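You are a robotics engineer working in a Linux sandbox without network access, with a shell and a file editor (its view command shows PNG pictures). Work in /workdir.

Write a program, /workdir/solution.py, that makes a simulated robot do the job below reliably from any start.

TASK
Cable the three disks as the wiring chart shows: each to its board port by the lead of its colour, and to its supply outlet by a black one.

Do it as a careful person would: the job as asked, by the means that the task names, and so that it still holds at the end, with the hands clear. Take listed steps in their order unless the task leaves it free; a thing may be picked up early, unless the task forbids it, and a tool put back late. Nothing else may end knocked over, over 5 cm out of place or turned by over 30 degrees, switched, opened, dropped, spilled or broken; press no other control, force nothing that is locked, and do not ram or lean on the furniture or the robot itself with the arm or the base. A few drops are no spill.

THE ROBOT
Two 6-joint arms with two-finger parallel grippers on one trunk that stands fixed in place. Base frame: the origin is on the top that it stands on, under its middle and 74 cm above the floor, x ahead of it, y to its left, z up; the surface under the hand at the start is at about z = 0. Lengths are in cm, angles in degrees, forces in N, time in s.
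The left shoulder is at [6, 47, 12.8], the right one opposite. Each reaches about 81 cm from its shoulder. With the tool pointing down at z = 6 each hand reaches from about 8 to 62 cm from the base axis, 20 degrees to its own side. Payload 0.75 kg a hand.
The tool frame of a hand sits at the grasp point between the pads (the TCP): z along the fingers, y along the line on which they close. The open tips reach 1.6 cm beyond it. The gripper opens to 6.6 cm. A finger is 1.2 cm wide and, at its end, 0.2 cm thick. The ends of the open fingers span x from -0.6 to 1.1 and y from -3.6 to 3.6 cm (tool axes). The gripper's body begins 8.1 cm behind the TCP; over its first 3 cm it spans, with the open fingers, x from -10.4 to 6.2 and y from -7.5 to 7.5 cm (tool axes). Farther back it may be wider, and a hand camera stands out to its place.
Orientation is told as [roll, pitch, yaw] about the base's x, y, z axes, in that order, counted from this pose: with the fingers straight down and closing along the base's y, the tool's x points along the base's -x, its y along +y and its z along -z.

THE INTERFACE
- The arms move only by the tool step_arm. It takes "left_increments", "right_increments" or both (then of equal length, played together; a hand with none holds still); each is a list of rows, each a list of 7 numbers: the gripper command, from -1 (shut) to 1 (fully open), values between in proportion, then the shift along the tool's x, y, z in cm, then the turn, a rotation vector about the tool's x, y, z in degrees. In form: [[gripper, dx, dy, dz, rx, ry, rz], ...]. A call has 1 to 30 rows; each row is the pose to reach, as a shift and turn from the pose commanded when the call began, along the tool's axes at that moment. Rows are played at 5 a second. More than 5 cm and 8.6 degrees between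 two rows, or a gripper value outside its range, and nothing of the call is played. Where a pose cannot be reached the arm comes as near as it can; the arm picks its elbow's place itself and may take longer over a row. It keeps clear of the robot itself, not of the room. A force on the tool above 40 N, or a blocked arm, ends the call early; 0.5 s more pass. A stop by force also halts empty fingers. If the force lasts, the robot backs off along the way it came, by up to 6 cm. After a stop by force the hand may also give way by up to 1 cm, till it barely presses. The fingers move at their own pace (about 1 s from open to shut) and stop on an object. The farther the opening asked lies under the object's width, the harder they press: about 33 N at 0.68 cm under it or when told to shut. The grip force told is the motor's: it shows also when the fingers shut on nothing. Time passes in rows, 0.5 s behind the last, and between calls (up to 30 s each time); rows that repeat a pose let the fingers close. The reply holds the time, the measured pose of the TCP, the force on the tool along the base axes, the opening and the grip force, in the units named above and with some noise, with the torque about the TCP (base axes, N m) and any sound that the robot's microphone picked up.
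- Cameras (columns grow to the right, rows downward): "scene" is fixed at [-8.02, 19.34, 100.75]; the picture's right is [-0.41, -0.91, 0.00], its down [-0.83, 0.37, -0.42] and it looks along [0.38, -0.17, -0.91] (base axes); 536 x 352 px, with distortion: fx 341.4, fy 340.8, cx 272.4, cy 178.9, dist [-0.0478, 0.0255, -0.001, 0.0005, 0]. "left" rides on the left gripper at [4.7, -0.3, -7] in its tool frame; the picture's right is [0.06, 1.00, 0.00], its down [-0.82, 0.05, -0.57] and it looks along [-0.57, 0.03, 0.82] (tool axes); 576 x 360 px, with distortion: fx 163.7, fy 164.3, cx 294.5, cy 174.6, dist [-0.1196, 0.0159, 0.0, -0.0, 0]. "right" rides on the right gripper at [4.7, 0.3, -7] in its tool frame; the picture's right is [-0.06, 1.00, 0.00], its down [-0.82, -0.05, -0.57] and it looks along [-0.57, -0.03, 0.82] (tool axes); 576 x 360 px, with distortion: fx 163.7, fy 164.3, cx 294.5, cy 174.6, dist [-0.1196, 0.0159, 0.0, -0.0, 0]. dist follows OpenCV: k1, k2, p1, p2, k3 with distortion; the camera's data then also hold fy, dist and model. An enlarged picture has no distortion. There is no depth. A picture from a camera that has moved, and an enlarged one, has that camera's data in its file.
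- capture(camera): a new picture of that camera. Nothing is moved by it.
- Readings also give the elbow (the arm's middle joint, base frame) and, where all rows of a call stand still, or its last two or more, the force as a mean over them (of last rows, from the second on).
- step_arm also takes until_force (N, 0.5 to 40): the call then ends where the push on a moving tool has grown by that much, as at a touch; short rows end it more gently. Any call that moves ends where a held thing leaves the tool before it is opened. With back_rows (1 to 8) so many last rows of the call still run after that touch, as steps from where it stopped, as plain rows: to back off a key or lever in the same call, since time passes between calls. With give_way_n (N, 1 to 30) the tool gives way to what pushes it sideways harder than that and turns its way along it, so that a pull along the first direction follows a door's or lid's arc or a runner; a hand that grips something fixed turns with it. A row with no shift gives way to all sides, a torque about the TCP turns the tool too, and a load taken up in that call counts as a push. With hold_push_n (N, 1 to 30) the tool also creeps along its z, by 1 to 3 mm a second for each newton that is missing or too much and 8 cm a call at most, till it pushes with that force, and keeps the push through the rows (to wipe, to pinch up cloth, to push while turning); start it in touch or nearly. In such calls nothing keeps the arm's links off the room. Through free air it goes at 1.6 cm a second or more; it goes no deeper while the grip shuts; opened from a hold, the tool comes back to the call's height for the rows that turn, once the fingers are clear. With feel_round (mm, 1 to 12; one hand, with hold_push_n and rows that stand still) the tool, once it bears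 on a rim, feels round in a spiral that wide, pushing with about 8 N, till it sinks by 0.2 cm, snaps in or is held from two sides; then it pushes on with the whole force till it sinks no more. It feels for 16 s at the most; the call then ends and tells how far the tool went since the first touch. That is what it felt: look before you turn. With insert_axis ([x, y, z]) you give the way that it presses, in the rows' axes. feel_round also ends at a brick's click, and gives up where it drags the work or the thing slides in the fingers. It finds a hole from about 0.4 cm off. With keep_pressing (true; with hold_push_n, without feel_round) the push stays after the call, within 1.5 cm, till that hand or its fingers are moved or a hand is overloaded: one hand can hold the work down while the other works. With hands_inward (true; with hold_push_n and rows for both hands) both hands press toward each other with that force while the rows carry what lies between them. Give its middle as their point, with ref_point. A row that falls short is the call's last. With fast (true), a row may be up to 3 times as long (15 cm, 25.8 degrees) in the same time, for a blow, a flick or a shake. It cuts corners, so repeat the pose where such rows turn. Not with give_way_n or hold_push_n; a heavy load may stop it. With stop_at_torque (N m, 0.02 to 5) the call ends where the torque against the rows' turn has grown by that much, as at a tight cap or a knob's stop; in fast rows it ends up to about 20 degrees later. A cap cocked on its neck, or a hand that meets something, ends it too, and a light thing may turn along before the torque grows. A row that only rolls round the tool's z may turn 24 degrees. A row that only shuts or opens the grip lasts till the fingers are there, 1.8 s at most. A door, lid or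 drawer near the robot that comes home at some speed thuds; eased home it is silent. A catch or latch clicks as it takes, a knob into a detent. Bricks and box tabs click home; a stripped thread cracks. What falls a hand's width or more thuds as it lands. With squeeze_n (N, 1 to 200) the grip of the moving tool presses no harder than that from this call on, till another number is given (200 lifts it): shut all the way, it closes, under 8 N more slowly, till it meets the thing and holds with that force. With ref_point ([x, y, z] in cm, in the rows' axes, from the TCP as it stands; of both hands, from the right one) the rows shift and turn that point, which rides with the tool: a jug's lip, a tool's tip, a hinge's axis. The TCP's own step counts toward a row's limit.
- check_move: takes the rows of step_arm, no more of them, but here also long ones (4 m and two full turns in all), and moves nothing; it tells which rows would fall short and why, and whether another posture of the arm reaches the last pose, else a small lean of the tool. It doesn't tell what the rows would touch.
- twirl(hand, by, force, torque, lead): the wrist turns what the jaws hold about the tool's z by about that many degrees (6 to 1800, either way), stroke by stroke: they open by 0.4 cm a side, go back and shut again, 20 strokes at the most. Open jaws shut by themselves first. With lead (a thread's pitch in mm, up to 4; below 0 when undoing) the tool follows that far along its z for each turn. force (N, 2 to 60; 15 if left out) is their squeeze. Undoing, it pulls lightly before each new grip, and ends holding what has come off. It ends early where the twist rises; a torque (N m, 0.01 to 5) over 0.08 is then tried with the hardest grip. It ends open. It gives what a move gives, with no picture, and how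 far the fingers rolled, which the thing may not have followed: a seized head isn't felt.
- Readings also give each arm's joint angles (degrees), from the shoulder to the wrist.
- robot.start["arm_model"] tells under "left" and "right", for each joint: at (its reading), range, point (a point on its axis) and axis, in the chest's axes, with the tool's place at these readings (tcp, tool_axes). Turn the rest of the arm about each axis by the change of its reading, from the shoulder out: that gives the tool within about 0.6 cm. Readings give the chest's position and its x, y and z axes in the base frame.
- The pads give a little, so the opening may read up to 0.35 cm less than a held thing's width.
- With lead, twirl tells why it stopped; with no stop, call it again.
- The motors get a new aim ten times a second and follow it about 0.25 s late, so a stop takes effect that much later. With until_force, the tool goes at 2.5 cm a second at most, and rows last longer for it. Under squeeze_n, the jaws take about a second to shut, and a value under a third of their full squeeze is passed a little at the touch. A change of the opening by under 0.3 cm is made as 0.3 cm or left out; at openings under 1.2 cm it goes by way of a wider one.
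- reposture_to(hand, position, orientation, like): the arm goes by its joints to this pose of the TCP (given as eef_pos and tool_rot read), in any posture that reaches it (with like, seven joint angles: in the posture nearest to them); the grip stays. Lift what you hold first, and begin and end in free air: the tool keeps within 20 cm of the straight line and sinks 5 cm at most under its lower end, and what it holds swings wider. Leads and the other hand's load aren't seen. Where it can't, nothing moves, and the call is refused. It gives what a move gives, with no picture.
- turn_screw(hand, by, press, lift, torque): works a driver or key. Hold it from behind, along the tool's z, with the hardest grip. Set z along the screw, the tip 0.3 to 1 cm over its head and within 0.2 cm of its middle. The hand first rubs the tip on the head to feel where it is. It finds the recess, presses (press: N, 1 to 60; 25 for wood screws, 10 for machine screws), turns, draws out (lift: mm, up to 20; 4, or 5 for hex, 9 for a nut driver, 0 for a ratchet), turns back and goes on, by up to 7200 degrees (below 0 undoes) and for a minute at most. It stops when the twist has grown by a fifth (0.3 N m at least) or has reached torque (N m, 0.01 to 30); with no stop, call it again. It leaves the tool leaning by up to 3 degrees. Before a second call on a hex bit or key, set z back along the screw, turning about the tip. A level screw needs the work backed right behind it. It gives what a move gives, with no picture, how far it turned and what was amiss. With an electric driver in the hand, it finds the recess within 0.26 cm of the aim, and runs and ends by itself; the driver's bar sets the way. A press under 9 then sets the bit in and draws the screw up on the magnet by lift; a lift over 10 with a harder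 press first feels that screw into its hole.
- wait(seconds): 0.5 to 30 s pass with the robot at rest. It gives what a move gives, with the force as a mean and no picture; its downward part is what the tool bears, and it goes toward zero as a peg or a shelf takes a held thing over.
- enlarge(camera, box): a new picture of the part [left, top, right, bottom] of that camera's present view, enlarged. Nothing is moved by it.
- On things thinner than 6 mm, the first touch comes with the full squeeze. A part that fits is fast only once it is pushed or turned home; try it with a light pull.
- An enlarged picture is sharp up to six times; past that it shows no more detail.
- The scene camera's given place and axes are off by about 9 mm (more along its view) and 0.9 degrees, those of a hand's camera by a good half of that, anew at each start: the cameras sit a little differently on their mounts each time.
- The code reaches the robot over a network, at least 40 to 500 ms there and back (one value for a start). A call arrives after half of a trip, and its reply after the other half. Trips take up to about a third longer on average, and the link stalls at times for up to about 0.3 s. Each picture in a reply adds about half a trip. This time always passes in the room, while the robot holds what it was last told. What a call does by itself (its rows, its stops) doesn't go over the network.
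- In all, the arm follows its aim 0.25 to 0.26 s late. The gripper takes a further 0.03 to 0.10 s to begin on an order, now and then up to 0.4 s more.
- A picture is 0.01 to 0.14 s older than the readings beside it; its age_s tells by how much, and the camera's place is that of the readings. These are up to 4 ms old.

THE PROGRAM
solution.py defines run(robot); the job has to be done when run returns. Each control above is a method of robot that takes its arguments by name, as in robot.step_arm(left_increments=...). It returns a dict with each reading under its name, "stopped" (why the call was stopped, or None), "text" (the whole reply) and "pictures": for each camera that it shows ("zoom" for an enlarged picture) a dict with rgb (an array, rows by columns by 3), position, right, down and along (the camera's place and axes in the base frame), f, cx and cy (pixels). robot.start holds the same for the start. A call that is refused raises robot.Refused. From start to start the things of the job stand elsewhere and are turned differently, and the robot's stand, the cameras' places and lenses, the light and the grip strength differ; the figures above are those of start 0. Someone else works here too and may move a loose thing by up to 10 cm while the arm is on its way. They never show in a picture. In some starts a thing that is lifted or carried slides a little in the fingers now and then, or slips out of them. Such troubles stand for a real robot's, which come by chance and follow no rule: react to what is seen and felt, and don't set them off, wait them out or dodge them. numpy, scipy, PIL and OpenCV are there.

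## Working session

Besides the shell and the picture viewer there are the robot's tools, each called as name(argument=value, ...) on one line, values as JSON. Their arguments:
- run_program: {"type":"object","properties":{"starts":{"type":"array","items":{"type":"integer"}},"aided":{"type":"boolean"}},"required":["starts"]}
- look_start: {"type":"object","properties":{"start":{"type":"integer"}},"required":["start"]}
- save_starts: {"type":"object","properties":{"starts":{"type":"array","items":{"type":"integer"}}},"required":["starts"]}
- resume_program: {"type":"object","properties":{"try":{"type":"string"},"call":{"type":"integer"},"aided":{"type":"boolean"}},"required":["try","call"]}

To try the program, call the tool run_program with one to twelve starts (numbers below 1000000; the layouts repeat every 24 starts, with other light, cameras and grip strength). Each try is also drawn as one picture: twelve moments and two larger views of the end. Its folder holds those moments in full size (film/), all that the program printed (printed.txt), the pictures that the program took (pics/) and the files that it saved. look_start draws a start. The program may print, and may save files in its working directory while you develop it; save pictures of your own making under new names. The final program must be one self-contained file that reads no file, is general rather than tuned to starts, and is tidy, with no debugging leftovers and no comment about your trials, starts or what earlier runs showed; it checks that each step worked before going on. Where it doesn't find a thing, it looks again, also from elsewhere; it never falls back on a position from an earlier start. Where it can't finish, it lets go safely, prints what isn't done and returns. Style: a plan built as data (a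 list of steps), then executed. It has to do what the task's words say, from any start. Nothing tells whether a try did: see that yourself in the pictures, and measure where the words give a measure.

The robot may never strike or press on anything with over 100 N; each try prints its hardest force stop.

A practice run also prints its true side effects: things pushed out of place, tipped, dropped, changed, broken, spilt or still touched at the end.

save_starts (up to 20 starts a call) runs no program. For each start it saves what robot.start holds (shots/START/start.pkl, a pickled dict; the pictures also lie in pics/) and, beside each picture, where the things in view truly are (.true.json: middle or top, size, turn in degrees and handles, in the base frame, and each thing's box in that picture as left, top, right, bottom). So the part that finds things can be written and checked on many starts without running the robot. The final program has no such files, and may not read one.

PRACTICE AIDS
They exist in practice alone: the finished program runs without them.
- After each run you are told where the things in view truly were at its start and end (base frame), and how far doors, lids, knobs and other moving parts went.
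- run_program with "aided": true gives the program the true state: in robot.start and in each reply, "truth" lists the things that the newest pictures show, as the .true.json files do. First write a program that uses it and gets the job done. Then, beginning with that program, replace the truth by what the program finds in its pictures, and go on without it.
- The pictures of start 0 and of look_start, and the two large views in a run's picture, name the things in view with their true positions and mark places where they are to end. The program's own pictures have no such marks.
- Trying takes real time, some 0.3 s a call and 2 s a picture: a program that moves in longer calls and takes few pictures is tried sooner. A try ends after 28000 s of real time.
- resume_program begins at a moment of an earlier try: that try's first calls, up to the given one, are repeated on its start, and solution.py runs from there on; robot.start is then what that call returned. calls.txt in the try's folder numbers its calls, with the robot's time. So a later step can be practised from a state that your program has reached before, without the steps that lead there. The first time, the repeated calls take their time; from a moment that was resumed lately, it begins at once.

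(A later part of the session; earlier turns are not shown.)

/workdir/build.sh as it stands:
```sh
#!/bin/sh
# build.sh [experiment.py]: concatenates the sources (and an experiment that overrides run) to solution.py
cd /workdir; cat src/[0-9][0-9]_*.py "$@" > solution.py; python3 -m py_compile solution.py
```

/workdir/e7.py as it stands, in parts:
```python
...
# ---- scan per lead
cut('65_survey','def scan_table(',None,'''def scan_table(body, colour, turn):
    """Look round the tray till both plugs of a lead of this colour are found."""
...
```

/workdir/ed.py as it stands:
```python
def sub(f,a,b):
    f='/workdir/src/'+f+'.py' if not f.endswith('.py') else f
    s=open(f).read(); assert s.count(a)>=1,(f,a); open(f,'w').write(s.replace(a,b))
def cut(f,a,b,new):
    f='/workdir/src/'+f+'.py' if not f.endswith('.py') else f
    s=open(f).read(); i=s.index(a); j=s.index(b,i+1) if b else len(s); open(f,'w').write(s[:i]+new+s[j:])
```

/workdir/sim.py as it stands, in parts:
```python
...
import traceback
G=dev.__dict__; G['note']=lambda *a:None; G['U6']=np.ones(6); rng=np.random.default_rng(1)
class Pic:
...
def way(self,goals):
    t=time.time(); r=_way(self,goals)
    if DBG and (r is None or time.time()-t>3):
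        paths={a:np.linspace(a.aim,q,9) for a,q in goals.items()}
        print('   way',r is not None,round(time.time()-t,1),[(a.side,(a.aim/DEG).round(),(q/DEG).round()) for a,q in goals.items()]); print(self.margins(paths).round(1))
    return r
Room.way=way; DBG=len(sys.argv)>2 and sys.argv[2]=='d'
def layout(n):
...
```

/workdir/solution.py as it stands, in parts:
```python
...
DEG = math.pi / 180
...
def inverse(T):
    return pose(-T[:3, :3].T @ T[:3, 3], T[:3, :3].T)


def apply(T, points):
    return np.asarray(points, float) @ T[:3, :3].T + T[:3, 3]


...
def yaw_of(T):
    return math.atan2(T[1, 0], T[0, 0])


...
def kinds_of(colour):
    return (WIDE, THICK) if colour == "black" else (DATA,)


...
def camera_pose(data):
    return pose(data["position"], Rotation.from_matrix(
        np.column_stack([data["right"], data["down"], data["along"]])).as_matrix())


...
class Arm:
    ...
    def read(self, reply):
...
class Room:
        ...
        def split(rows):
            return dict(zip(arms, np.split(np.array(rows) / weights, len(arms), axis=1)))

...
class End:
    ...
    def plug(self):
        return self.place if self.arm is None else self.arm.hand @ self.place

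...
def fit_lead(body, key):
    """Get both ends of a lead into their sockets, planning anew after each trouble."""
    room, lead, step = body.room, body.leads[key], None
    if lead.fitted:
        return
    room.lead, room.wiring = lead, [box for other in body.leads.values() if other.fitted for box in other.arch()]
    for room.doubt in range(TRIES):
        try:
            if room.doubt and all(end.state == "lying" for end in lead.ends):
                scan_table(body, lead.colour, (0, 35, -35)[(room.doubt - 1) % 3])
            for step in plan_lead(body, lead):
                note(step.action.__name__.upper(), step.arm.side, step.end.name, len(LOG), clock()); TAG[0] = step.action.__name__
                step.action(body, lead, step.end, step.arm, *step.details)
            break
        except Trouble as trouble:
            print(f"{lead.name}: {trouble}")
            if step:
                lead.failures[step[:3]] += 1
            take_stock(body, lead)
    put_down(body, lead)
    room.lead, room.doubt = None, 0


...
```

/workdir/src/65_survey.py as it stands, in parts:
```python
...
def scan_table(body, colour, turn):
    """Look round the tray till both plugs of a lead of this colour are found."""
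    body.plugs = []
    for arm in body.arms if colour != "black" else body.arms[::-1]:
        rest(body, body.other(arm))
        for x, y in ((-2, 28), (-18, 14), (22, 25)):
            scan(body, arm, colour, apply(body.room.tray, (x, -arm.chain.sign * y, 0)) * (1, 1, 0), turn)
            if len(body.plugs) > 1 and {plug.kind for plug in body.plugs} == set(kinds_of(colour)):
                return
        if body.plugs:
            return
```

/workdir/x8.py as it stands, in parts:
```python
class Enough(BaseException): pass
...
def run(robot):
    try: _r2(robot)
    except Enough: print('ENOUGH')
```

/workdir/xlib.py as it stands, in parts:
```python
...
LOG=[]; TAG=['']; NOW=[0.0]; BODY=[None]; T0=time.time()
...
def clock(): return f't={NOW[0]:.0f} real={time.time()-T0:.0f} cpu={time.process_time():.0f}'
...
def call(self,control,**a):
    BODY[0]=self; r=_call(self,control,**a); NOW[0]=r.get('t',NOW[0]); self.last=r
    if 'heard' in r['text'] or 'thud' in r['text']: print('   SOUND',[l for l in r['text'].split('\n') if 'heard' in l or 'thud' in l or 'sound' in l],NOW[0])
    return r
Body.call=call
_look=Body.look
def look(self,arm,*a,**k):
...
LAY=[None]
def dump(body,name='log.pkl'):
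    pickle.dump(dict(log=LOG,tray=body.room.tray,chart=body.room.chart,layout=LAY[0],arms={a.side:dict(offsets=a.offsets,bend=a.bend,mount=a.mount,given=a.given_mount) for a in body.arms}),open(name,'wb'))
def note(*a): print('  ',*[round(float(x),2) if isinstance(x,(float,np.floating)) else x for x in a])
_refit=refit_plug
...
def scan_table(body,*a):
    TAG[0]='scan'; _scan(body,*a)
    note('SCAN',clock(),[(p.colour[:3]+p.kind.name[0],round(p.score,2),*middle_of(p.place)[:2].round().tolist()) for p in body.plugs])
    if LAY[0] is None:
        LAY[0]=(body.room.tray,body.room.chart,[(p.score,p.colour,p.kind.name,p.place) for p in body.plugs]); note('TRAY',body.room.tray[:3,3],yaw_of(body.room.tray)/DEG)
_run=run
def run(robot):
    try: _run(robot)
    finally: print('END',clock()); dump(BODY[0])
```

```bash
cd /workdir && python3 - <<'E'
from ed import *
sub('65_survey','''            if len(body.plugs) > 1 and {plug.kind for plug in body.plugs} == set(kinds_of(colour)):''','''            if len(body.plugs) > 1 and {plug.kind for plug in body.plugs} == set(kinds_of(colour)) and not body.room.doubt:''')
sub('65_survey','"""Look round the tray till both plugs of a lead of this colour are found."""','"""Look round the tray till both plugs of a lead of this colour are found; after a trouble, on that whole side."""')
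s=open('xlib.py').read()
s=s.replace("def note(*a): print('  ',*[round(float(x),2) if isinstance(x,(float,np.floating)) else x for x in a])","""NOTES=open('notes.txt','w'); _print=print; CALLS=[0]
def note(*a): _print(f'{NOW[0]:.0f}/{CALLS[0]}/{len(LOG)}',*[round(float(x),2) if isinstance(x,(float,np.floating)) else x for x in a],file=NOTES,flush=True)
def print(*a): note('!!',*a); _print(f'{NOW[0]:.0f}',*[str(x).replace('the ','').replace(' socket of','')[:150] for x in a])
def snapshot(body):
    lens=body.robot.start['pictures']['scene']; p=apply(inverse(camera_pose(lens)),apply(body.room.tray,(-4,0,10))); u,v=p[:2]/p[2]*lens['f']+(lens['cx'],lens['cy'])
    u,v=np.clip(u,140,396),np.clip(v,92,260)
    r=body.robot.enlarge(camera='scene',box=[u-140,v-92,u+140,v+92]); CALLS[0]+=1
    cv2.imwrite(f'snap_{NOW[0]:04.0f}_{TAG[0]}.jpg',np.asarray(r['pictures']['zoom']['rgb'],np.uint8)[...,::-1])
    note('TRUTH',' '.join(t['name'][:3]+':'+','.join(f'{x:.0f}' if k<2 else f'{x:.1f}' for k,x in enumerate(apply(inverse(body.room.tray),t['centre']))) for t in r.get('truth') or [] if 'plug' in t['name']))""")
s=s.replace("self.last=r\n","self.last=r; CALLS[0]+=1\n")
s=s.replace("""    if 'heard' in r['text'] or 'thud' in r['text']: print('   SOUND',[l for l in r['text'].split('\\n') if 'heard' in l or 'thud' in l or 'sound' in l],NOW[0])
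""","""    for l in r['text'].split('\\n'):
        if l.startswith('heard'): (note if l=='heard: snap' else print)(l,TAG[0])
""")
s=s.replace("""    if LAY[0] is None:
        LAY[0]=(body.room.tray,body.room.chart,[(p.score,p.colour,p.kind.name,p.place) for p in body.plugs]); note('TRAY',body.room.tray[:3,3],yaw_of(body.room.tray)/DEG)
""","""    if LAY[0] is None:
        LAY[0]=(body.room.tray,body.room.chart,[]); note('TRAY',body.room.tray[:3,3],yaw_of(body.room.tray)/DEG)
    LAY[0][2].extend((p.score,p.colour,p.kind.name,p.place) for p in body.plugs)
""")
s=s.replace("    finally: print('END',clock()); dump(BODY[0])","    except Enough: print('ENOUGH')\n    finally: print('END',clock(),dict(BODY[0].heard)); dump(BODY[0])")
s=s.replace("    return r\nBody.call=call","    if NOW[0]>CAP: raise Enough\n    return r\nclass Enough(BaseException): pass\nCAP=2400\nBody.call=call")
open('xlib.py','w').write(s)
sub('95_job','''                step.action(body, lead, step.end, step.arm, *step.details)
''','''                step.action(body, lead, step.end, step.arm, *step.details)
                snapshot(body)
''')
sub('95_job','''            print(f"{lead.name}: {trouble}")
''','''            print(f"{lead.name}: {trouble}")
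            snapshot(body)
''')
E
sed -i "s/G\['note'\]=lambda \*a:None;/G['note']=lambda *a:None; G['snapshot']=lambda *a:None;/" sim.py; ./build.sh xlib.py && cat xlib.py | head -12 && grep -n "inspect" solution.py
```

```text
import pickle,time,os
np.set_printoptions(precision=2,suppress=True,linewidth=200)
LOG=[]; TAG=['']; NOW=[0.0]; BODY=[None]; T0=time.time()
U6=np.array([1,1,1,DEG,DEG,DEG])
def clock(): return f't={NOW[0]:.0f} real={time.time()-T0:.0f} cpu={time.process_time():.0f}'
_call=Body.call
def call(self,control,**a):
    BODY[0]=self; r=_call(self,control,**a); NOW[0]=r.get('t',NOW[0]); self.last=r; CALLS[0]+=1
    for l in r['text'].split('\n'):
        if l.startswith('heard'): (note if l=='heard: snap' else print)(l,TAG[0])
2108:def inspect(body):
2112:    TAG[0] = "inspect"
2136:JOB = [(survey,), *((fit_lead, key) for key in ORDER), (inspect,), (clear_hands,)]
```

run_program(starts=[0,1,2,3,5,9,10,12,14,16,17,21], aided=true)

```text
start 0: the program ran to its end; ended at 1739 s after 772 calls; force stops 0; side effects: none; picture: runs/030_start0/film.png
truly, at the start (base frame, cm): red data lead middle [11.9, 16.0, 0.2]; red data plug middle [11.5, 6.5, 0.4], turned 102.0 degrees; red data plug middle [16.2, 7.5, 0.4], turned 102.0 degrees; black power lead middle [15.4, -26.2, 0.3]; black power plug middle [12.4, -17.1, 0.4], turned -86.0 degrees; black power plug middle [17.2, -16.8, 0.6], turned -86.0 degrees; yellow data lead middle [33.0, 27.6, 0.2]; yellow data plug middle [27.8, 19.7, 0.4], turned 71.0 degrees; yellow data plug middle [32.3, 18.1, 0.4], turned 71.0 degrees; black power lead middle [35.9, -38.6, 0.3]; black power plug middle [30.0, -31.2, 0.4], turned -66.0 degrees; black power plug middle [34.3, -29.2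, 0.6], turned -66.0 degrees; blue data lead middle [42.3, 29.7, 0.2]; blue data plug middle [38.9, 21.8, 0.4], turned 96.0 degrees; blue data plug middle [43.7, 21.0, 0.4], turned 71.0 degrees; black power lead middle [43.3, -35.7, 0.3]
truly, at the end (base frame, cm): red data lead middle [38.3, 10.5, 14.6]; red data plug middle [43.5, 7.2, 12.8], turned 0.0 degrees; red data plug middle [34.6, 7.6, 3.4], turned -180.0 degrees; black power lead middle [37.0, -2.5, 18.5]; black power plug middle [43.4, 4.0, 12.8], turned -180.0 degrees; black power plug middle [32.4, -9.6, 8.8], turned 1.0 degrees; yellow data lead middle [37.9, -0.7, 13.3]; yellow data plug middle [34.5, 3.1, 3.4], turned -1.0 degrees; yellow data plug middle [43.4, -3.3, 12.8], turned -179.0 degrees; black power lead middle [36.9, -15.9, 16.9]; black power plug middle [43.3, -17.0, 12.8], turned -179.0 degrees; black power plug middle [32.4, -18.6, 8.8], turned 0.0 degrees; blue data lead middle [40.8, -4.9, 13.2]; blue data plug middle [34.6, -1.4, 3.4], turned -1.0 degrees; blue data plug middle [43.4, -13.8, 12.8], turned -179.0 degrees; black power lead middle [40.4, -9.7, 11.8]
285 yellow lead from data disk 2 to board port 2: reposture_to was refused: it found no way there; nothing moved
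945 black lead from power disk 2 to supply outlet 2: stopped (left hand): held thing left tool; commanded pose is now measured one
948 check_hold: left hand has no good hold of plug
948 check_hold: left hand has no good hold of plug
950 withdraw: left arm can't reach
1477 red lead from data disk 1 to board port 1: reposture_to was refused: it found no way there; nothing moved
1739 END t=1739 real=3762 cpu=116 {'snap': 12}

start 1: the program ran to its end; ended at 1930 s after 862 calls; force stops 0; side effects: none; picture: runs/030_start1/film.png
truly, at the start (base frame, cm): red data lead middle [25.0, 29.5, 0.2]; red data plug middle [24.0, 21.3, 0.4], turned 113.0 degrees; red data plug middle [28.8, 21.1, 0.4], turned 89.0 degrees; black power lead middle [23.6, -38.5, 0.3]; black power plug middle [17.2, -31.5, 0.4], turned -62.0 degrees; black power plug middle [21.4, -29.2, 0.6], turned -62.0 degrees; yellow data lead middle [33.7, 28.6, 0.3]; yellow data plug middle [33.8, 19.2, 0.4], turned 101.0 degrees; yellow data plug middle [38.4, 20.6, 0.4], turned 84.0 degrees; black power lead middle [32.4, -36.9, 0.3]; black power plug middle [30.0, -27.6, 0.4], turned -90.0 degrees; black power plug middle [34.8, -27.8, 0.6], turned -92.0 degrees; blue data lead middle [39.3, 23.2, 0.2]; blue data plug middle [38.7, 13.7, 0.4], turned 100.0 degrees; blue data plug middle [43.4, 14.6, 0.4], turned 101.0 degrees; black power lead middle [40.3, -41.8, 0.3]
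truly, at the end (base frame, cm): red data lead middle [37.0, 7.9, 14.3]; red data plug middle [40.6, 5.8, 12.8], turned -2.0 degrees; red data plug middle [31.7, 6.4, 3.4], turned 178.0 degrees; black power lead middle [32.9, -6.6, 11.7]; black power plug middle [40.2, -7.9, 12.8], turned 179.0 degrees; black power plug middle [26.0, -3.6, 3.3], turned -110.0 degrees; yellow data lead middle [34.6, -4.7, 11.8]; yellow data plug middle [40.3, -4.7, 12.8], turned 179.0 degrees; yellow data plug middle [31.6, 1.9, 3.4], turned -2.0 degrees; black power lead middle [33.0, -16.6, 15.1]; black power plug middle [39.8, -18.4, 12.8], turned 179.0 degrees; black power plug middle [28.9, -19.7, 8.8], turned -1.0 degrees; blue data lead middle [22.2, -6.4, 3.2]; blue data plug middle [19.5, -10.9, 0.9], turned 9.0 degrees; blue data plug middle [15.0, -12.1, 1.2], turned -49.0 degrees; black power lead middle [34.2, -3.9, 18.6]
170 heard: thud, thud take
303 blue lead from data disk 3 to board port 3: there is no way to fit it
354 blue lead from data disk 3 to board port 3: there is no way to fit it
435 blue lead from data disk 3 to board port 3: there is no way to fit it
520 blue lead from data disk 3 to board port 3: there is no way to fit it
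574 blue lead from data disk 3 to board port 3: there is no way to fit it
624 blue lead from data disk 3 to board port 3: there is no way to fit it
1099 black lead from power disk 2 to supply outlet 2: right hand has no good hold of plug
1122 black lead from power disk 2 to supply outlet 2: plug isn't where left hand should have it
1166 black lead from power disk 2 to supply outlet 2: right hand has no good hold of plug
1210 black lead from power disk 2 to supply outlet 2: plug isn't where it was
1250 black lead from power disk 2 to supply outlet 2: plug isn't where it was
1291 black lead from power disk 2 to supply outlet 2: plug isn't where it was
1312 heard: thud hand_over
1419 black lead from power disk 1 to supply outlet 1: hanging plug is nowhere to be seen
1461 black lead from power disk 1 to supply outlet 1: hanging plug is nowhere to be seen
1930 Not done: black lead from power disk 2 to supply outlet 2.
1930 Not done: blue lead from data disk 3 to board port 3.
1930 END t=1930 real=3684 cpu=154 {'thud': 3, 'snap': 9}

start 2: the program ran to its end; ended at 2307 s after 916 calls; force stops 2, the hardest at 47 N; side effects: none; picture: runs/030_start2/film.png
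truly, at the start (base frame, cm): red data lead middle [13.5, 26.8, 0.2]; red data plug middle [15.9, 17.6, 0.4], turned 119.0 degrees; red data plug middle [20.1, 19.9, 0.4], turned 119.0 degrees; black power lead middle [24.0, -39.3, 0.3]; black power plug middle [18.9, -31.3, 0.4], turned -70.0 degrees; black power plug middle [23.4, -29.7, 0.6], turned -71.0 degrees; yellow data lead middle [35.1, 26.4, 0.2]; yellow data plug middle [32.0, 17.3, 0.4], turned 86.0 degrees; yellow data plug middle [36.8, 17.0, 0.4], turned 86.0 degrees; black power lead middle [31.7, -37.3, 0.3]; black power plug middle [31.4, -27.7, 0.4], turned -102.0 degrees; black power plug middle [36.1, -29.0, 0.6], turned -104.0 degrees; blue data lead middle [44.7, 27.7, 0.2]; blue data plug middle [40.4, 19.2, 0.4], turned 78.0 degrees; blue data plug middle [45.1, 18.2, 0.4], turned 78.0 degrees; black power lead middle [49.7, -39.3, 0.3]
truly, at the end (base frame, cm): red data lead middle [34.0, 5.7, 10.8]; red data plug middle [38.1, 5.9, 12.8], turned -6.0 degrees; red data plug middle [29.2, 7.2, 3.4], turned 175.0 degrees; black power lead middle [29.2, -30.8, 2.5]; black power plug middle [19.4, -27.1, 1.5], turned -117.0 degrees; black power plug middle [31.7, -22.8, 1.6], turned 12.0 degrees; yellow data lead middle [34.7, 1.6, 13.0]; yellow data plug middle [28.8, 2.7, 3.4], turned -6.0 degrees; yellow data plug middle [37.0, -4.5, 12.8], turned 175.0 degrees; black power lead middle [29.1, -17.1, 17.7]; black power plug middle [35.5, -18.2, 12.8], turned 175.0 degrees; black power plug middle [24.5, -18.6, 8.8], turned -6.0 degrees; blue data lead middle [30.3, -8.8, 13.5]; blue data plug middle [28.3, -1.7, 3.4], turned -6.0 degrees; blue data plug middle [35.9, -15.0, 12.8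], turned 175.0 degrees; black power lead middle [28.6, -6.8, 14.7]
406 blue lead from data disk 3 to board port 3: right arm can't reach
546 blue lead from data disk 3 to board port 3: reposture_to was refused: it found no way there; nothing moved
556 blue lead from data disk 3 to board port 3: left arm can't reach board port 3
663 blue lead from data disk 3 to board port 3: left arm hasn't followed
1169 black lead from power disk 2 to supply outlet 2: stopped in row 4 (left hand): held thing left tool; commanded pose is now measured one
1171 check_hold: left hand has no good hold of plug
1171 check_hold: left hand has no good hold of plug
1228 heard: thud, thud hand_over
1228 black lead from power disk 2 to supply outlet 2: stopped in row 13 (left hand): held thing left tool; commanded pose is now measured one
1230 check_hold: left hand has no good hold of plug
1230 check_hold: left hand has no good hold of plug
1611 black lead from power disk 1 to supply outlet 1: there is no way to fit it
1680 black lead from power disk 1 to supply outlet 1: there is no way to fit it
1715 black lead from power disk 1 to supply outlet 1: there is no way to fit it
1785 black lead from power disk 1 to supply outlet 1: there is no way to fit it
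1855 black lead from power disk 1 to supply outlet 1: there is no way to fit it
1917 black lead from power disk 1 to supply outlet 1: there is no way to fit it
2089 press: stopped in row 2 (left hand): force on tool passed its limit at 43 N (readings are from after stop); commanded pose is now measured one
2114 press: stopped in row 2 (left hand): force on tool passed its limit at 47 N (readings are from after stop); commanded pose is now measured one
2306 Not done: black lead from power disk 1 to supply outlet 1.
2306 END t=2306 real=4476 cpu=139 {'snap': 10, 'thud': 2}

start 3: the program ran to its end; ended at 2350 s after 905 calls; force stops 0; side effects: none; picture: runs/030_start3/film.png
truly, at the start (base frame, cm): red data lead middle [17.9, 26.1, 0.2]; red data plug middle [17.3, 16.6, 0.4], turned 101.0 degrees; red data plug middle [22.0, 17.5, 0.4], turned 101.0 degrees; black power lead middle [17.2, -26.4, 0.3]; black power plug middle [12.6, -18.0, 0.4], turned -76.0 degrees; black power plug middle [17.3, -16.9, 0.6], turned -76.0 degrees; yellow data lead middle [35.6, 22.7, 0.2]; yellow data plug middle [32.1, 14.1, 0.4], turned 84.0 degrees; yellow data plug middle [36.8, 13.1, 0.4], turned 75.0 degrees; black power lead middle [33.0, -37.0, 0.3]; black power plug middle [31.2, -27.6, 0.4], turned -94.0 degrees; black power plug middle [36.0, -27.9, 0.6], turned -94.0 degrees; blue data lead middle [40.9, 27.7, 0.2]; blue data plug middle [38.6, 18.4, 0.4], turned 91.0 degrees; blue data plug middle [43.4, 18.5, 0.4], turned 91.0 degrees; black power lead middle [44.2, -42.3, 0.3]
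truly, at the end (base frame, cm): red data lead middle [37.0, 5.8, 9.0]; red data plug middle [33.0, 5.4, 3.4], turned 179.0 degrees; red data plug middle [41.7, 4.6, 12.8], turned -2.0 degrees; black power lead middle [41.0, -20.6, 6.6]; black power plug middle [35.6, -19.4, 2.6], turned 14.0 degrees; black power plug middle [40.0, -26.1, 1.2], turned -147.0 degrees; yellow data lead middle [38.9, -0.7, 12.5]; yellow data plug middle [32.8, 0.9, 3.4], turned -2.0 degrees; yellow data plug middle [41.4, -5.9, 12.8], turned 179.0 degrees; black power lead middle [34.4, -18.0, 17.3]; black power plug middle [40.8, -19.6, 12.8], turned 179.0 degrees; black power plug middle [29.8, -20.7, 8.8], turned -2.0 degrees; blue data lead middle [38.6, -6.9, 12.9]; blue data plug middle [32.6, -3.6, 3.4], turned -3.0 degrees; blue data plug middle [41.0, -16.3, 12.8], turned 178.0 degrees; black power lead middle [7.9, 18.9, 1.7]
1046 black lead from power disk 2 to supply outlet 2: plug isn't where left hand should have it
1050 check_hold: plug isn't where left hand should have it
1050 check_hold: plug isn't where left hand should have it
1103 heard: pop unplug
1103 black lead from power disk 2 to supply outlet 2: right arm hasn't followed
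1205 black lead from power disk 2 to supply outlet 2: hanging plug is nowhere to be seen
1254 black lead from power disk 2 to supply outlet 2: hanging plug is nowhere to be seen
1398 black lead from power disk 2 to supply outlet 2: plug isn't where left hand should have it
1402 check_hold: plug isn't where left hand should have it
1402 check_hold: plug isn't where left hand should have it
1405 heard: thud hand_over
1445 heard: pop unplug
1552 black lead from power disk 2 to supply outlet 2: hanging plug is nowhere to be seen
1560 withdraw: right arm can't reach
1801 black lead from power disk 1 to supply outlet 1: hanging plug is nowhere to be seen
1863 black lead from power disk 1 to supply outlet 1: hanging plug is nowhere to be seen
1882 black lead from power disk 1 to supply outlet 1: right arm hasn't followed
1892 black lead from power disk 1 to supply outlet 1: right arm hasn't followed
1948 black lead from power disk 1 to supply outlet 1: hanging plug is nowhere to be seen
2006 black lead from power disk 1 to supply outlet 1: hanging plug is nowhere to be seen
2031 travel: right arm hasn't followed
2350 Not done: black lead from power disk 1 to supply outlet 1.
2350 Not done: black lead from power disk 2 to supply outlet 2.
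2350 END t=2350 real=4604 cpu=189 {'snap': 10, 'pop': 2, 'thud': 1}

start 5: the program ran to its end; ended at 1612 s after 803 calls; force stops 1, the hardest at 50 N; side effects: rig blue lead is still touched; rig black3 lead is still touched; picture: runs/030_start5/film.png
truly, at the start (base frame, cm): red data lead middle [-5.4, 18.4, 0.2]; red data plug middle [-2.2, 9.4, 0.4], turned 124.0 degrees; red data plug middle [1.8, 12.1, 0.4], turned 124.0 degrees; black power lead middle [-1.9, -29.0, 0.3]; black power plug middle [0.9, -19.9, 0.4], turned -121.0 degrees; yellow data lead middle [23.4, 28.5, 0.2]; yellow data plug middle [20.5, 19.8, 0.4], turned 95.0 degrees; yellow data plug middle [25.3, 19.1, 0.4], turned 81.0 degrees; black power lead middle [20.5, -39.4, 0.3]; black power plug middle [19.8, -29.9, 0.4], turned -100.0 degrees; black power plug middle [24.5, -30.8, 0.6], turned -100.0 degrees; blue data lead middle [31.5, 27.1, 0.2]; blue data plug middle [29.8, 17.7, 0.4], turned 94.0 degrees; blue data plug middle [34.6, 18.1, 0.4], turned 94.0 degrees; black power lead middle [33.1, -36.6, 0.3]; black power plug middle [32.1, -27.2, 0.4], turned -98.0 degrees
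truly, at the end (base frame, cm): red data lead middle [24.1, 6.0, 15.0]; red data plug middle [21.3, 6.2, 3.5], turned -173.0 degrees; red data plug middle [30.2, 6.7, 12.9], turned 5.0 degrees; black power lead middle [0.1, 22.7, 1.1]; black power plug middle [1.4, 12.4, 1.1], turned 131.0 degrees; black power plug middle [7.6, 21.0, 1.1], turned 48.0 degrees; yellow data lead middle [24.7, 2.8, 8.6]; yellow data plug middle [21.7, 1.7, 3.5], turned 6.0 degrees; yellow data plug middle [31.1, -3.6, 12.9], turned -174.0 degrees; black power lead middle [24.3, -18.6, 15.0]; black power plug middle [32.5, -17.4, 12.8], turned -174.0 degrees; black power plug middle [21.9, -20.0, 8.8], turned 5.0 degrees; blue data lead middle [-2.6, 6.0, 2.8]; blue data plug middle [4.4, 10.3, 0.7], turned 139.0 degrees; blue data plug middle [5.3, 8.5, 1.4], turned 146.0 degrees; black power lead middle [31.0, -43.3, 40.4]
re left hand should have it
910 check_hold: plug isn't where left hand should have it
946 heard: pop unplug
948 black lead from power disk 2 to supply outlet 2: right arm hasn't followed
951 heard: pop unplug
965 heard: pop hand_over
1043 black lead from power disk 2 to supply outlet 2: plug isn't where it was
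1078 black lead from power disk 2 to supply outlet 2: hanging plug is nowhere to be seen
1109 black lead from power disk 2 to supply outlet 2: hanging plug is nowhere to be seen
1331 black lead from power disk 1 to supply outlet 1: right arm hasn't followed
1335 rest: reposture_to was refused: it found no way there; nothing moved
1337 black lead from power disk 1 to supply outlet 1: reposture_to was refused: it found no way there; nothing moved
1341 rest: reposture_to was refused: it found no way there; nothing moved
1343 black lead from power disk 1 to supply outlet 1: reposture_to was refused: it found no way there; nothing moved
1347 rest: reposture_to was refused: it found no way there; nothing moved
1348 black lead from power disk 1 to supply outlet 1: reposture_to was refused: it found no way there; nothing moved
1352 rest: reposture_to was refused: it found no way there; nothing moved
1354 black lead from power disk 1 to supply outlet 1: reposture_to was refused: it found no way there; nothing moved
1358 rest: reposture_to was refused: it found no way there; nothing moved
1360 black lead from power disk 1 to supply outlet 1: reposture_to was refused: it found no way there; nothing moved
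1364 rest: reposture_to was refused: it found no way there; nothing moved
1581 red lead from data disk 1 to board port 1: stopped in row 3 (right hand): arm was blocked (hand on something outside); commanded pose is now measured 
1596 rest: stopped in row 8 (right hand): arm was blocked (hand on something outside); commanded pose is now measured one
1597 inspect: stopped in row 7 (right hand): arm was blocked; commanded pose is now measured one
1599 inspect: stopped in row 6 (right hand): arm was blocked; commanded pose is now measured one
1600 inspect: stopped in row 3 (right hand): force on tool passed its limit at 50 N (readings are from after stop); commanded pose is now measured one
1612 rest: stopped in row 5 (right hand): arm was blocked; commanded pose is now measured one
1612 Not done: black lead from power disk 1 to supply outlet 1.
1612 Not done: black lead from power disk 2 to supply outlet 2.
1612 END t=1612 real=4324 cpu=136 {'snap': 9, 'pop': 3}

start 9: the program ran to its end; ended at 1715 s after 800 calls; force stops 3, the hardest at 40 N; side effects: none; picture: runs/030_start9/film.png
truly, at the start (base frame, cm): red data lead middle [11.5, 28.4, 0.2]; red data plug middle [11.8, 18.9, 0.4], turned 107.0 degrees; red data plug middle [16.4, 20.2, 0.4], turned 107.0 degrees; black power lead middle [5.4, -18.1, 0.3]; black power plug middle [5.7, -8.6, 0.4], turned -106.0 degrees; black power plug middle [10.3, -9.9, 0.6], turned -107.0 degrees; yellow data lead middle [29.2, 30.2, 0.4]; yellow data plug middle [23.5, 22.1, 0.4], turned 168.0 degrees; yellow data plug middle [28.5, 21.0, 0.4], turned 104.0 degrees; black power lead middle [25.3, -33.0, 0.3]; black power plug middle [25.8, -23.5, 0.4], turned -108.0 degrees; black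 power plug middle [30.4, -25.0, 0.6], turned -108.0 degrees; blue data lead middle [36.4, 31.3, 0.3]; blue data plug middle [39.8, 22.4, 0.4], turned 130.0 degrees; blue data plug middle [43.9, 25.1, 0.4], turned 171.0 degrees; black power lead middle [37.2, -33.9, 0.3]
truly, at the end (base frame, cm): red data lead middle [34.1, 10.2, 13.0]; red data plug middle [36.7, 12.2, 12.8], turned 7.0 degrees; red data plug middle [27.9, 11.5, 3.4], turned -173.0 degrees; black power lead middle [32.9, 0.3, 13.3]; black power plug middle [37.1, 9.0, 12.8], turned -173.0 degrees; black power plug middle [27.9, -5.8, 8.8], turned 7.0 degrees; yellow data lead middle [35.3, 3.7, 13.5]; yellow data plug middle [38.0, 1.8, 12.8], turned 7.0 degrees; yellow data plug middle [28.4, 7.0, 3.4], turned -173.0 degrees; black power lead middle [36.6, -7.2, 12.9]; black power plug middle [39.9, -5.8, 2.6], turned -153.0 degrees; black power plug middle [41.4, -13.2, 9.7], turned 162.0 degrees; blue data lead middle [32.0, -5.0, 13.3]; blue data plug middle [39.2, -8.7, 12.8], turned -173.0 degrees; blue data plug middle [28.9, 2.6, 3.4], turned 6.0 degrees; black power lead middle [33.6, -13.5, 17.6]
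658 black lead from power disk 3 to supply outlet 3: right hand has no good hold of plug
695 black lead from power disk 3 to supply outlet 3: right hand has no good hold of plug
735 black lead from power disk 3 to supply outlet 3: right hand has no good hold of plug
778 black lead from power disk 3 to supply outlet 3: right hand has no good hold of plug
813 black lead from power disk 3 to supply outlet 3: right hand has no good hold of plug
973 black lead from power disk 2 to supply outlet 2: left hand has no good hold of plug
1079 black lead from power disk 2 to supply outlet 2: left arm hasn't followed
1085 black lead from power disk 2 to supply outlet 2: left arm hasn't followed
1091 black lead from power disk 2 to supply outlet 2: stopped (left hand): force on tool passed its limit at 40 N (readings are from after stop); commanded
1099 black lead from power disk 2 to supply outlet 2: stopped in row 3 (left hand): force on tool passed its limit at 40 N (readings are from after stop); 
1104 black lead from power disk 2 to supply outlet 2: right arm hasn't followed
1111 let_go: stopped in row 4 (left hand): force on tool passed its limit at 40 N (readings are from after stop); commanded pose is now measured one
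1119 heard: thud plug_in
1205 black lead from power disk 1 to supply outlet 1: reposture_to was refused: it found no way there; nothing moved
1383 red lead from data disk 1 to board port 1: left arm hasn't followed
1715 Not done: black lead from power disk 2 to supply outlet 2.
1715 END t=1715 real=3706 cpu=145 {'snap': 10, 'thud': 1}

start 10: the program ran to its end; ended at 1765 s after 782 calls; force stops 0; side effects: none; picture: runs/030_start10/film.png
truly, at the start (base frame, cm): red data lead middle [24.5, 26.9, 0.3]; red data plug middle [17.6, 20.3, 0.4], turned 15.0 degrees; red data plug middle [21.7, 17.8, 0.4], turned 55.0 degrees; black power lead middle [10.0, -28.9, 0.3]; black power plug middle [10.1, -19.4, 0.4], turned -105.0 degrees; black power plug middle [14.7, -20.6, 0.6], turned -105.0 degrees; yellow data lead middle [30.1, 27.0, 0.3]; yellow data plug middle [29.5, 17.5, 0.4], turned 106.0 degrees; yellow data plug middle [34.2, 18.5, 0.4], turned 139.0 degrees; black power lead middle [25.4, -36.7, 0.3]; black power plug middle [23.7, -27.3, 0.4], turned -95.0 degrees; black power plug middle [28.5, -27.7, 0.6], turned -95.0 degrees; blue data lead middle [48.8, 19.5, 0.2]; blue data plug middle [49.4, 10.0, 0.4], turned 108.0 degrees; blue data plug middle [53.9, 11.5, 0.4], turned 108.0 degrees; black power lead middle [44.3, -42.5, 0.3]
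truly, at the end (base frame, cm): red data lead middle [40.0, 6.9, 13.0]; red data plug middle [41.4, 7.7, 12.8], turned 0.0 degrees; red data plug middle [32.5, 8.2, 3.5], turned 179.0 degrees; black power lead middle [4.3, 9.0, 0.7]; black power plug middle [8.6, 3.6, 1.3], turned -114.0 degrees; black power plug middle [8.5, 1.3, 1.0], turned 57.0 degrees; yellow data lead middle [35.9, 1.0, 15.2]; yellow data plug middle [41.3, -2.8, 12.8], turned 179.0 degrees; yellow data plug middle [32.4, 3.7, 3.4], turned -1.0 degrees; black power lead middle [33.2, -16.6, 14.7]; black power plug middle [41.0, -16.5, 12.8], turned -180.0 degrees; black power plug middle [30.1, -18.0, 8.9], turned 0.0 degrees; blue data lead middle [34.4, -8.1, 14.3]; blue data plug middle [41.1, -13.3, 12.8], turned -179.0 degrees; blue data plug middle [32.4, -0.8, 3.4], turned -2.0 degrees; black power lead middle [36.1, -3.4, 18.6]
926 black lead from power disk 2 to supply outlet 2: stopped in row 14 (right hand): arm was blocked; commanded pose is now measured one
928 check_hold: plug isn't where left hand should have it
928 check_hold: plug isn't where left hand should have it
973 black lead from power disk 2 to supply outlet 2: right hand has no good hold of plug
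1008 black lead from power disk 2 to supply outlet 2: right hand has no good hold of plug
1052 black lead from power disk 2 to supply outlet 2: right hand has no good hold of plug
1095 heard: pop unplug
1196 black lead from power disk 2 to supply outlet 2: hanging plug is nowhere to be seen
1232 black lead from power disk 2 to supply outlet 2: hanging plug is nowhere to be seen
1236 check_hold: plug isn't where left hand should have it
1236 check_hold: plug isn't where left hand should have it
1239 heard: thud, thud take
1764 Not done: black lead from power disk 2 to supply outlet 2.
1764 END t=1764 real=3921 cpu=121 {'snap': 11, 'pop': 1, 'thud': 2}

start 12: the program ran to its end; ended at 1752 s after 730 calls; force stops 1, the hardest at 40 N; side effects: none; picture: runs/030_start12/film.png
truly, at the start (base frame, cm): red data lead middle [25.9, 27.8, 0.4]; red data plug middle [22.2, 18.8, 0.4], turned -58.0 degrees; red data plug middle [26.8, 18.6, 0.4], turned 91.0 degrees; black power lead middle [22.3, -40.2, 0.3]; black power plug middle [23.0, -30.7, 0.4], turned -109.0 degrees; black power plug middle [27.6, -32.3, 0.6], turned -109.0 degrees; yellow data lead middle [31.9, 27.8, 0.4]; yellow data plug middle [31.7, 18.7, 0.4], turned 105.0 degrees; yellow data plug middle [36.5, 19.1, 0.4], turned 143.0 degrees; black power lead middle [32.8, -36.8, 0.3]; black power plug middle [30.6, -27.6, 0.4], turned -90.0 degrees; black power plug middle [35.0, -27.6, 0.6], turned -95.0 degrees; blue data lead middle [41.1, 23.7, 0.2]; blue data plug middle [41.6, 14.2, 0.4], turned 108.0 degrees; blue data plug middle [46.2, 15.7, 0.4], turned 108.0 degrees; black power lead middle [39.8, -38.5, 0.4]
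truly, at the end (base frame, cm): red data lead middle [38.1, 3.4, 11.1]; red data plug middle [41.9, 5.7, 12.8], turned -177.0 degrees; red data plug middle [33.0, 5.4, 3.4], turned 5.0 degrees; black power lead middle [37.1, -5.3, 18.5]; black power plug middle [42.1, 2.5, 12.8], turned -176.0 degrees; black power plug middle [32.1, -11.9, 8.8], turned 6.0 degrees; yellow data lead middle [36.2, -1.8, 15.9]; yellow data plug middle [42.6, -4.8, 12.8], turned -174.0 degrees; yellow data plug middle [33.3, 0.9, 3.4], turned 4.0 degrees; black power lead middle [36.8, -17.1, 14.4]; black power plug middle [43.5, -18.5, 12.9], turned -176.0 degrees; black power plug middle [32.8, -20.9, 8.8], turned 4.0 degrees; blue data lead middle [36.9, -10.1, 14.1]; blue data plug middle [43.4, -15.3, 12.8], turned -174.0 degrees; blue data plug middle [33.6, -3.6, 3.4], turned 3.0 degrees; black power lead middle [36.6, -12.3, 17.1]
645 press: stopped in row 3 (right hand): force on tool passed its limit at 40 N (readings are from after stop); commanded pose is now measured one
1183 black lead from power disk 1 to supply outlet 1: hanging plug is nowhere to be seen
1752 END t=1752 real=3809 cpu=142 {'snap': 12}

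start 14: the program ran to its end; ended at 2200 s after 959 calls; force stops 2, the hardest at 42 N; side effects: none; picture: runs/030_start14/film.png
truly, at the start (base frame, cm): red data lead middle [6.2, 25.5, 0.2]; red data plug middle [5.1, 16.0, 0.4], turned 98.0 degrees; red data plug middle [9.9, 16.7, 0.4], turned 98.0 degrees; black power lead middle [9.8, -27.8, 0.3]; black power plug middle [11.3, -18.4, 0.4], turned -114.0 degrees; black power plug middle [15.7, -20.3, 0.6], turned -114.0 degrees; yellow data lead middle [24.1, 30.4, 0.2]; yellow data plug middle [22.1, 21.1, 0.4], turned 93.0 degrees; yellow data plug middle [26.9, 21.3, 0.4], turned 93.0 degrees; black power lead middle [28.2, -36.1, 0.3]; black power plug middle [25.7, -26.9, 0.4], turned -89.0 degrees; black power plug middle [30.5, -26.8, 0.6], turned -89.0 degrees; blue data lead middle [36.8, 34.6, 0.2]; blue data plug middle [32.8, 26.5, 0.4], turned 90.0 degrees; blue data plug middle [37.5, 25.9, 0.4], turned 68.0 degrees; black power lead middle [40.8, -31.3, 0.3]
truly, at the end (base frame, cm): red data lead middle [30.9, 12.3, 10.8]; red data plug middle [28.3, 20.4, 1.2], turned -44.0 degrees; black power lead middle [29.0, 4.6, 15.5]; black power plug middle [36.2, 9.7, 12.8], turned -177.0 degrees; black power plug middle [25.8, -4.4, 8.8], turned 3.0 degrees; yellow data lead middle [34.6, 5.8, 10.4]; yellow data plug middle [27.3, 8.4, 3.4], turned -178.0 degrees; yellow data plug middle [36.5, 2.4, 12.8], turned 3.0 degrees; black power lead middle [31.1, -5.5, 19.2]; black power plug middle [36.6, -0.8, 12.8], turned -177.0 degrees; black power plug middle [26.0, -8.9, 8.8], turned 4.0 degrees; blue data lead middle [34.0, 1.5, 13.5]; blue data plug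 middle [27.6, 3.9, 3.4], turned 1.0 degrees; blue data plug middle [37.0, -8.0, 12.8], turned -178.0 degrees; black power lead middle [30.7, -9.9, 16.3]; black power plug middle [37.1, -11.3, 12.8], turned -177.0 degrees
203 yellow lead from data disk 2 to board port 2: reposture_to was refused: it found no way there; nothing moved
970 black lead from power disk 2 to supply outlet 2: reposture_to was refused: it found no way there; nothing moved
980 black lead from power disk 2 to supply outlet 2: reposture_to was refused: it found no way there; nothing moved
1050 black lead from power disk 1 to supply outlet 1: right arm hasn't followed
1059 rest: reposture_to was refused: it found no way there; nothing moved
1107 black lead from power disk 1 to supply outlet 1: stopped in row 4 (right hand): force on tool passed its limit at 40 N (readings are from after stop);
1154 black lead from power disk 1 to supply outlet 1: stopped in row 4 (right hand): force on tool passed its limit at 42 N (readings are from after stop);
1317 black lead from power disk 1 to supply outlet 1: reposture_to was refused: it found no way there; nothing moved
1394 black lead from power disk 1 to supply outlet 1: plug has slid in fingers
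1748 red lead from data disk 1 to board port 1: plug isn't where it was
1770 red lead from data disk 1 to board port 1: plug isn't where it was
1838 red lead from data disk 1 to board port 1: plug has slid in fingers
1947 red lead from data disk 1 to board port 1: plug has slid in fingers
2034 red lead from data disk 1 to board port 1: left hand has no good hold of plug
2074 red lead from data disk 1 to board port 1: left hand has no good hold of plug
2088 heard: thud hand_over
2200 Not done: red lead from data disk 1 to board port 1.
2200 END t=2200 real=4510 cpu=173 {'snap': 11, 'thud': 1}

start 16: the program ran to its end; ended at 2404 s after 1036 calls; force stops 1, the hardest at 40 N; side effects: none; picture: runs/030_start16/film.png
truly, at the start (base frame, cm): red data lead middle [14.9, 6.6, 0.2]; red data plug middle [17.1, -2.7, 0.4], turned 118.0 degrees; red data plug middle [21.4, -0.4, 0.4], turned 118.0 degrees; black power lead middle [19.9, -59.4, 0.3]; black power plug middle [21.2, -50.0, 0.4], turned -112.0 degrees; black power plug middle [25.6, -51.8, 0.6], turned -112.0 degrees; yellow data lead middle [36.2, 4.3, 0.2]; yellow data plug middle [31.9, -4.3, 0.4], turned 78.0 degrees; yellow data plug middle [36.6, -5.3, 0.4], turned 78.0 degrees; black power lead middle [33.6, -58.7, 0.3]; black power plug middle [31.5, -49.4, 0.4], turned -92.0 degrees; black power plug middle [36.3, -49.6, 0.6], turned -92.0 degrees; blue data lead middle [53.8, 2.7, 0.2]; blue data plug middle [51.4, -6.5, 0.4], turned 90.0 degrees; blue data plug middle [56.2, -6.5, 0.4], turned 90.0 degrees; black power lead middle [43.1, -60.0, 0.3]
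truly, at the end (base frame, cm): red data lead middle [31.1, -9.0, 11.8]; red data plug middle [25.6, -14.1, 3.4], turned 8.0 degrees; red data plug middle [34.5, -13.4, 12.8], turned -172.0 degrees; black power lead middle [30.3, -28.5, 16.1]; black power plug middle [36.1, -27.0, 12.8], turned -172.0 degrees; black power plug middle [26.2, -35.9, 8.8], turned 7.0 degrees; yellow data lead middle [29.9, -19.0, 13.9]; yellow data plug middle [35.7, -23.8, 12.8], turned 8.0 degrees; yellow data plug middle [26.1, -18.6, 3.4], turned -172.0 degrees; black power lead middle [30.7, -35.4, 16.5]; black power plug middle [37.4, -37.4, 12.8], turned -173.0 degrees; black power plug middle [26.8, -40.4, 8.8], turned 9.0 degrees; blue data lead middle [9.4, 14.4, 2.2]; blue data plug middle [9.0, 12.3, 0.9], turned -116.0 degrees; blue data plug middle [4.4, 10.1, 0.8], turned -2.0 degrees; black power lead middle [28.6, -22.5, 15.0]
712 blue lead from data disk 3 to board port 3: plug isn't where left hand should have it
715 check_hold: plug isn't where left hand should have it
715 check_hold: plug isn't where left hand should have it
719 heard: thud hand_over
756 heard: pop unplug
842 blue lead from data disk 3 to board port 3: hanging plug is nowhere to be seen
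895 blue lead from data disk 3 to board port 3: hanging plug is nowhere to be seen
942 blue lead from data disk 3 to board port 3: hanging plug is nowhere to be seen
993 blue lead from data disk 3 to board port 3: hanging plug is nowhere to be seen
1051 blue lead from data disk 3 to board port 3: hanging plug is nowhere to be seen
1886 press: stopped in row 3 (right hand): force on tool passed its limit at 40 N (readings are from after stop); commanded pose is now measured one
2061 red lead from data disk 1 to board port 1: stopped (left hand): held thing left tool; commanded pose is now measured one
2064 check_hold: left hand has no good hold of plug
2064 check_hold: left hand has no good hold of plug
2066 withdraw: left arm can't reach
2115 heard: thud hand_over
2347 inspect: right arm hasn't followed
2403 ENOUGH
2403 END t=2403 real=5123 cpu=180 {'snap': 11, 'thud': 2, 'pop': 1}

start 17: the program ran to its end; ended at 1729 s after 795 calls; force stops 1, the hardest at 40 N; side effects: none; picture: runs/030_start17/film.png
truly, at the start (base frame, cm): red data lead middle [21.9, 23.8, 0.2]; red data plug middle [17.3, 15.4, 0.4], turned 76.0 degrees; red data plug middle [21.9, 14.3, 0.4], turned 76.0 degrees; black power lead middle [21.0, -36.9, 0.3]; black power plug middle [14.8, -29.6, 0.4], turned -64.0 degrees; black power plug middle [19.2, -27.5, 0.6], turned -64.0 degrees; yellow data lead middle [28.9, 24.5, 0.2]; yellow data plug middle [26.6, 15.2, 0.4], turned 91.0 degrees; yellow data plug middle [31.4, 15.3, 0.4], turned 91.0 degrees; black power lead middle [39.6, -39.4, 0.6]; black power plug middle [31.4, -34.7, 0.4], turned -43.0 degrees; black power plug middle [34.8, -31.0, 0.6], turned -47.0 degrees; blue data lead middle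 [42.8, 23.2, 0.2]; blue data plug middle [44.1, 13.7, 0.4], turned 112.0 degrees; blue data plug middle [48.5, 15.6, 0.4], turned 112.0 degrees; black power lead middle [43.6, -39.1, 0.3]
truly, at the end (base frame, cm): red data lead middle [19.7, -2.3, 1.0]; red data plug middle [16.2, -0.7, 0.8], turned -61.0 degrees; red data plug middle [11.6, -5.7, 1.1], turned 179.0 degrees; black power lead middle [38.7, -18.7, 17.1]; black power plug middle [45.5, -20.7, 12.8], turned 176.0 degrees; black power plug middle [34.5, -21.3, 8.9], turned -4.0 degrees; yellow data lead middle [41.0, -3.1, 15.7]; yellow data plug middle [46.8, -7.0, 12.8], turned 177.0 degrees; yellow data plug middle [38.4, 0.1, 3.4], turned -5.0 degrees; black power lead middle [41.8, -16.8, 13.9]; black power plug middle [46.4, -10.2, 12.8], turned 175.0 degrees; black power plug middle [42.9, -23.1, 2.5], turned 88.0 degrees; blue data lead middle [39.9, -11.9, 13.6]; blue data plug middle [45.9, -17.5, 12.8], turned 175.0 degrees; blue data plug middle [38.1, -4.4, 3.4], turned -6.0 degrees; black power lead middle [43.5, -9.7, 13.0]
896 black lead from power disk 2 to supply outlet 2: right arm can't reach plug
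1007 black lead from power disk 2 to supply outlet 2: plug has slid in fingers
1044 black lead from power disk 2 to supply outlet 2: plug isn't where it was
1082 black lead from power disk 2 to supply outlet 2: plug isn't where it was
1122 black lead from power disk 2 to supply outlet 2: plug isn't where it was
1159 black lead from power disk 2 to supply outlet 2: plug isn't where it was
1187 heard: thud hand_over
1338 heard: pop plug_in
1338 black lead from power disk 1 to supply outlet 1: stopped in row 12 (left hand): force on tool passed its limit at 40 N (readings are from after stop);
1365 black lead from power disk 1 to supply outlet 1: supply outlet 1 can't be seen
1380 black lead from power disk 1 to supply outlet 1: supply outlet 1 can't be seen
1395 black lead from power disk 1 to supply outlet 1: supply outlet 1 can't be seen
1410 black lead from power disk 1 to supply outlet 1: supply outlet 1 can't be seen
1420 black lead from power disk 1 to supply outlet 1: supply outlet 1 can't be seen
1547 red lead from data disk 1 to board port 1: data disk 1 can't be seen
1558 red lead from data disk 1 to board port 1: data disk 1 can't be seen
1568 red lead from data disk 1 to board port 1: data disk 1 can't be seen
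1578 red lead from data disk 1 to board port 1: data disk 1 can't be seen
1588 red lead from data disk 1 to board port 1: data disk 1 can't be seen
1599 red lead from data disk 1 to board port 1: data disk 1 can't be seen
1729 Not done: red lead from data disk 1 to board port 1.
1729 Not done: black lead from power disk 1 to supply outlet 1.
1729 Not done: black lead from power disk 2 to supply outlet 2.
1729 END t=1729 real=3813 cpu=133 {'snap': 8, 'thud': 1, 'pop': 1}

start 21: the program ran to its end; ended at 2269 s after 960 calls; force stops 2, the hardest at 54 N; side effects: none; picture: runs/030_start21/film.png
truly, at the start (base frame, cm): red data lead middle [22.3, 28.7, 0.2]; red data plug middle [19.2, 19.6, 0.4], turned 92.0 degrees; red data plug middle [24.0, 20.0, 0.4], turned 77.0 degrees; black power lead middle [23.8, -37.1, 0.3]; black power plug middle [21.2, -28.0, 0.4], turned -89.0 degrees; black power plug middle [26.0, -27.9, 0.6], turned -89.0 degrees; yellow data lead middle [30.3, 24.8, 0.2]; yellow data plug middle [30.0, 15.3, 0.4], turned 103.0 degrees; yellow data plug middle [34.7, 16.4, 0.4], turned 103.0 degrees; black power lead middle [31.4, -40.6, 0.3]; black power plug middle [31.2, -31.1, 0.4], turned -104.0 degrees; black power plug middle [35.9, -32.2, 0.6], turned -104.0 degrees; blue data lead middle [49.0, 13.8, 0.2]; blue data plug middle [42.3, 7.1, 0.4], turned 60.0 degrees; blue data plug middle [46.4, 4.7, 0.4], turned 60.0 degrees; black power lead middle [49.8, -31.5, 0.3]
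truly, at the end (base frame, cm): red data lead middle [28.9, 5.7, 9.0]; red data plug middle [26.6, 6.1, 3.4], turned -178.0 degrees; red data plug middle [35.5, 5.8, 12.8], turned 1.0 degrees; black power lead middle [24.1, -14.1, 8.3]; black power plug middle [31.6, -7.6, 2.5], turned 177.0 degrees; black power plug middle [25.0, -20.2, 8.8], turned 1.0 degrees; yellow data lead middle [33.0, -0.3, 12.6]; yellow data plug middle [35.7, -4.7, 12.8], turned 2.0 degrees; yellow data plug middle [26.7, 1.6, 3.5], turned -179.0 degrees; black power lead middle [28.3, -9.2, 16.3]; black power plug middle [35.6, -7.9, 12.8], turned -179.0 degrees; black power plug middle [25.0, -15.6, 8.8], turned 1.0 degrees; blue data lead middle [33.3, -6.2, 12.6]; blue data plug middle [26.8, -2.9, 3.4], turned 0.0 degrees; blue data plug middle [35.8, -15.1, 12.8], turned -178.0 degrees; black power lead middle [-3.2, -20.4, 0.4]
184 yellow lead from data disk 2 to board port 2: right arm can't reach
186 check_hold: plug isn't where left hand should have it
186 check_hold: plug isn't where left hand should have it
189 heard: thud, thud, thud take
620 black lead from power disk 3 to supply outlet 3: stopped in row 4 (right hand): force on tool passed its limit at 54 N (readings are from after stop);
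861 heard: pop plug_in
1123 black lead from power disk 2 to supply outlet 2: stopped (left hand): held thing left tool; commanded pose is now measured one
1125 check_hold: left hand has no good hold of plug
1125 check_hold: left hand has no good hold of plug
1127 withdraw: left arm can't reach
1313 press: stopped in row 3 (right hand): force on tool passed its limit at 40 N (readings are from after stop); commanded pose is now measured one
1636 black lead from power disk 1 to supply outlet 1: plug isn't where it was
1701 black lead from power disk 1 to supply outlet 1: left arm hasn't followed
1703 check_hold: plug isn't where left hand should have it
1703 check_hold: plug isn't where left hand should have it
1709 withdraw: left arm hasn't followed
1779 black lead from power disk 1 to supply outlet 1: hanging plug is nowhere to be seen
1836 black lead from power disk 1 to supply outlet 1: hanging plug is nowhere to be seen
1883 black lead from power disk 1 to supply outlet 1: hanging plug is nowhere to be seen
1943 black lead from power disk 1 to supply outlet 1: hanging plug is nowhere to be seen
2269 Not done: black lead from power disk 1 to supply outlet 1.
2269 END t=2269 real=4728 cpu=201 {'thud': 3, 'snap': 10, 'pop': 1}
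```

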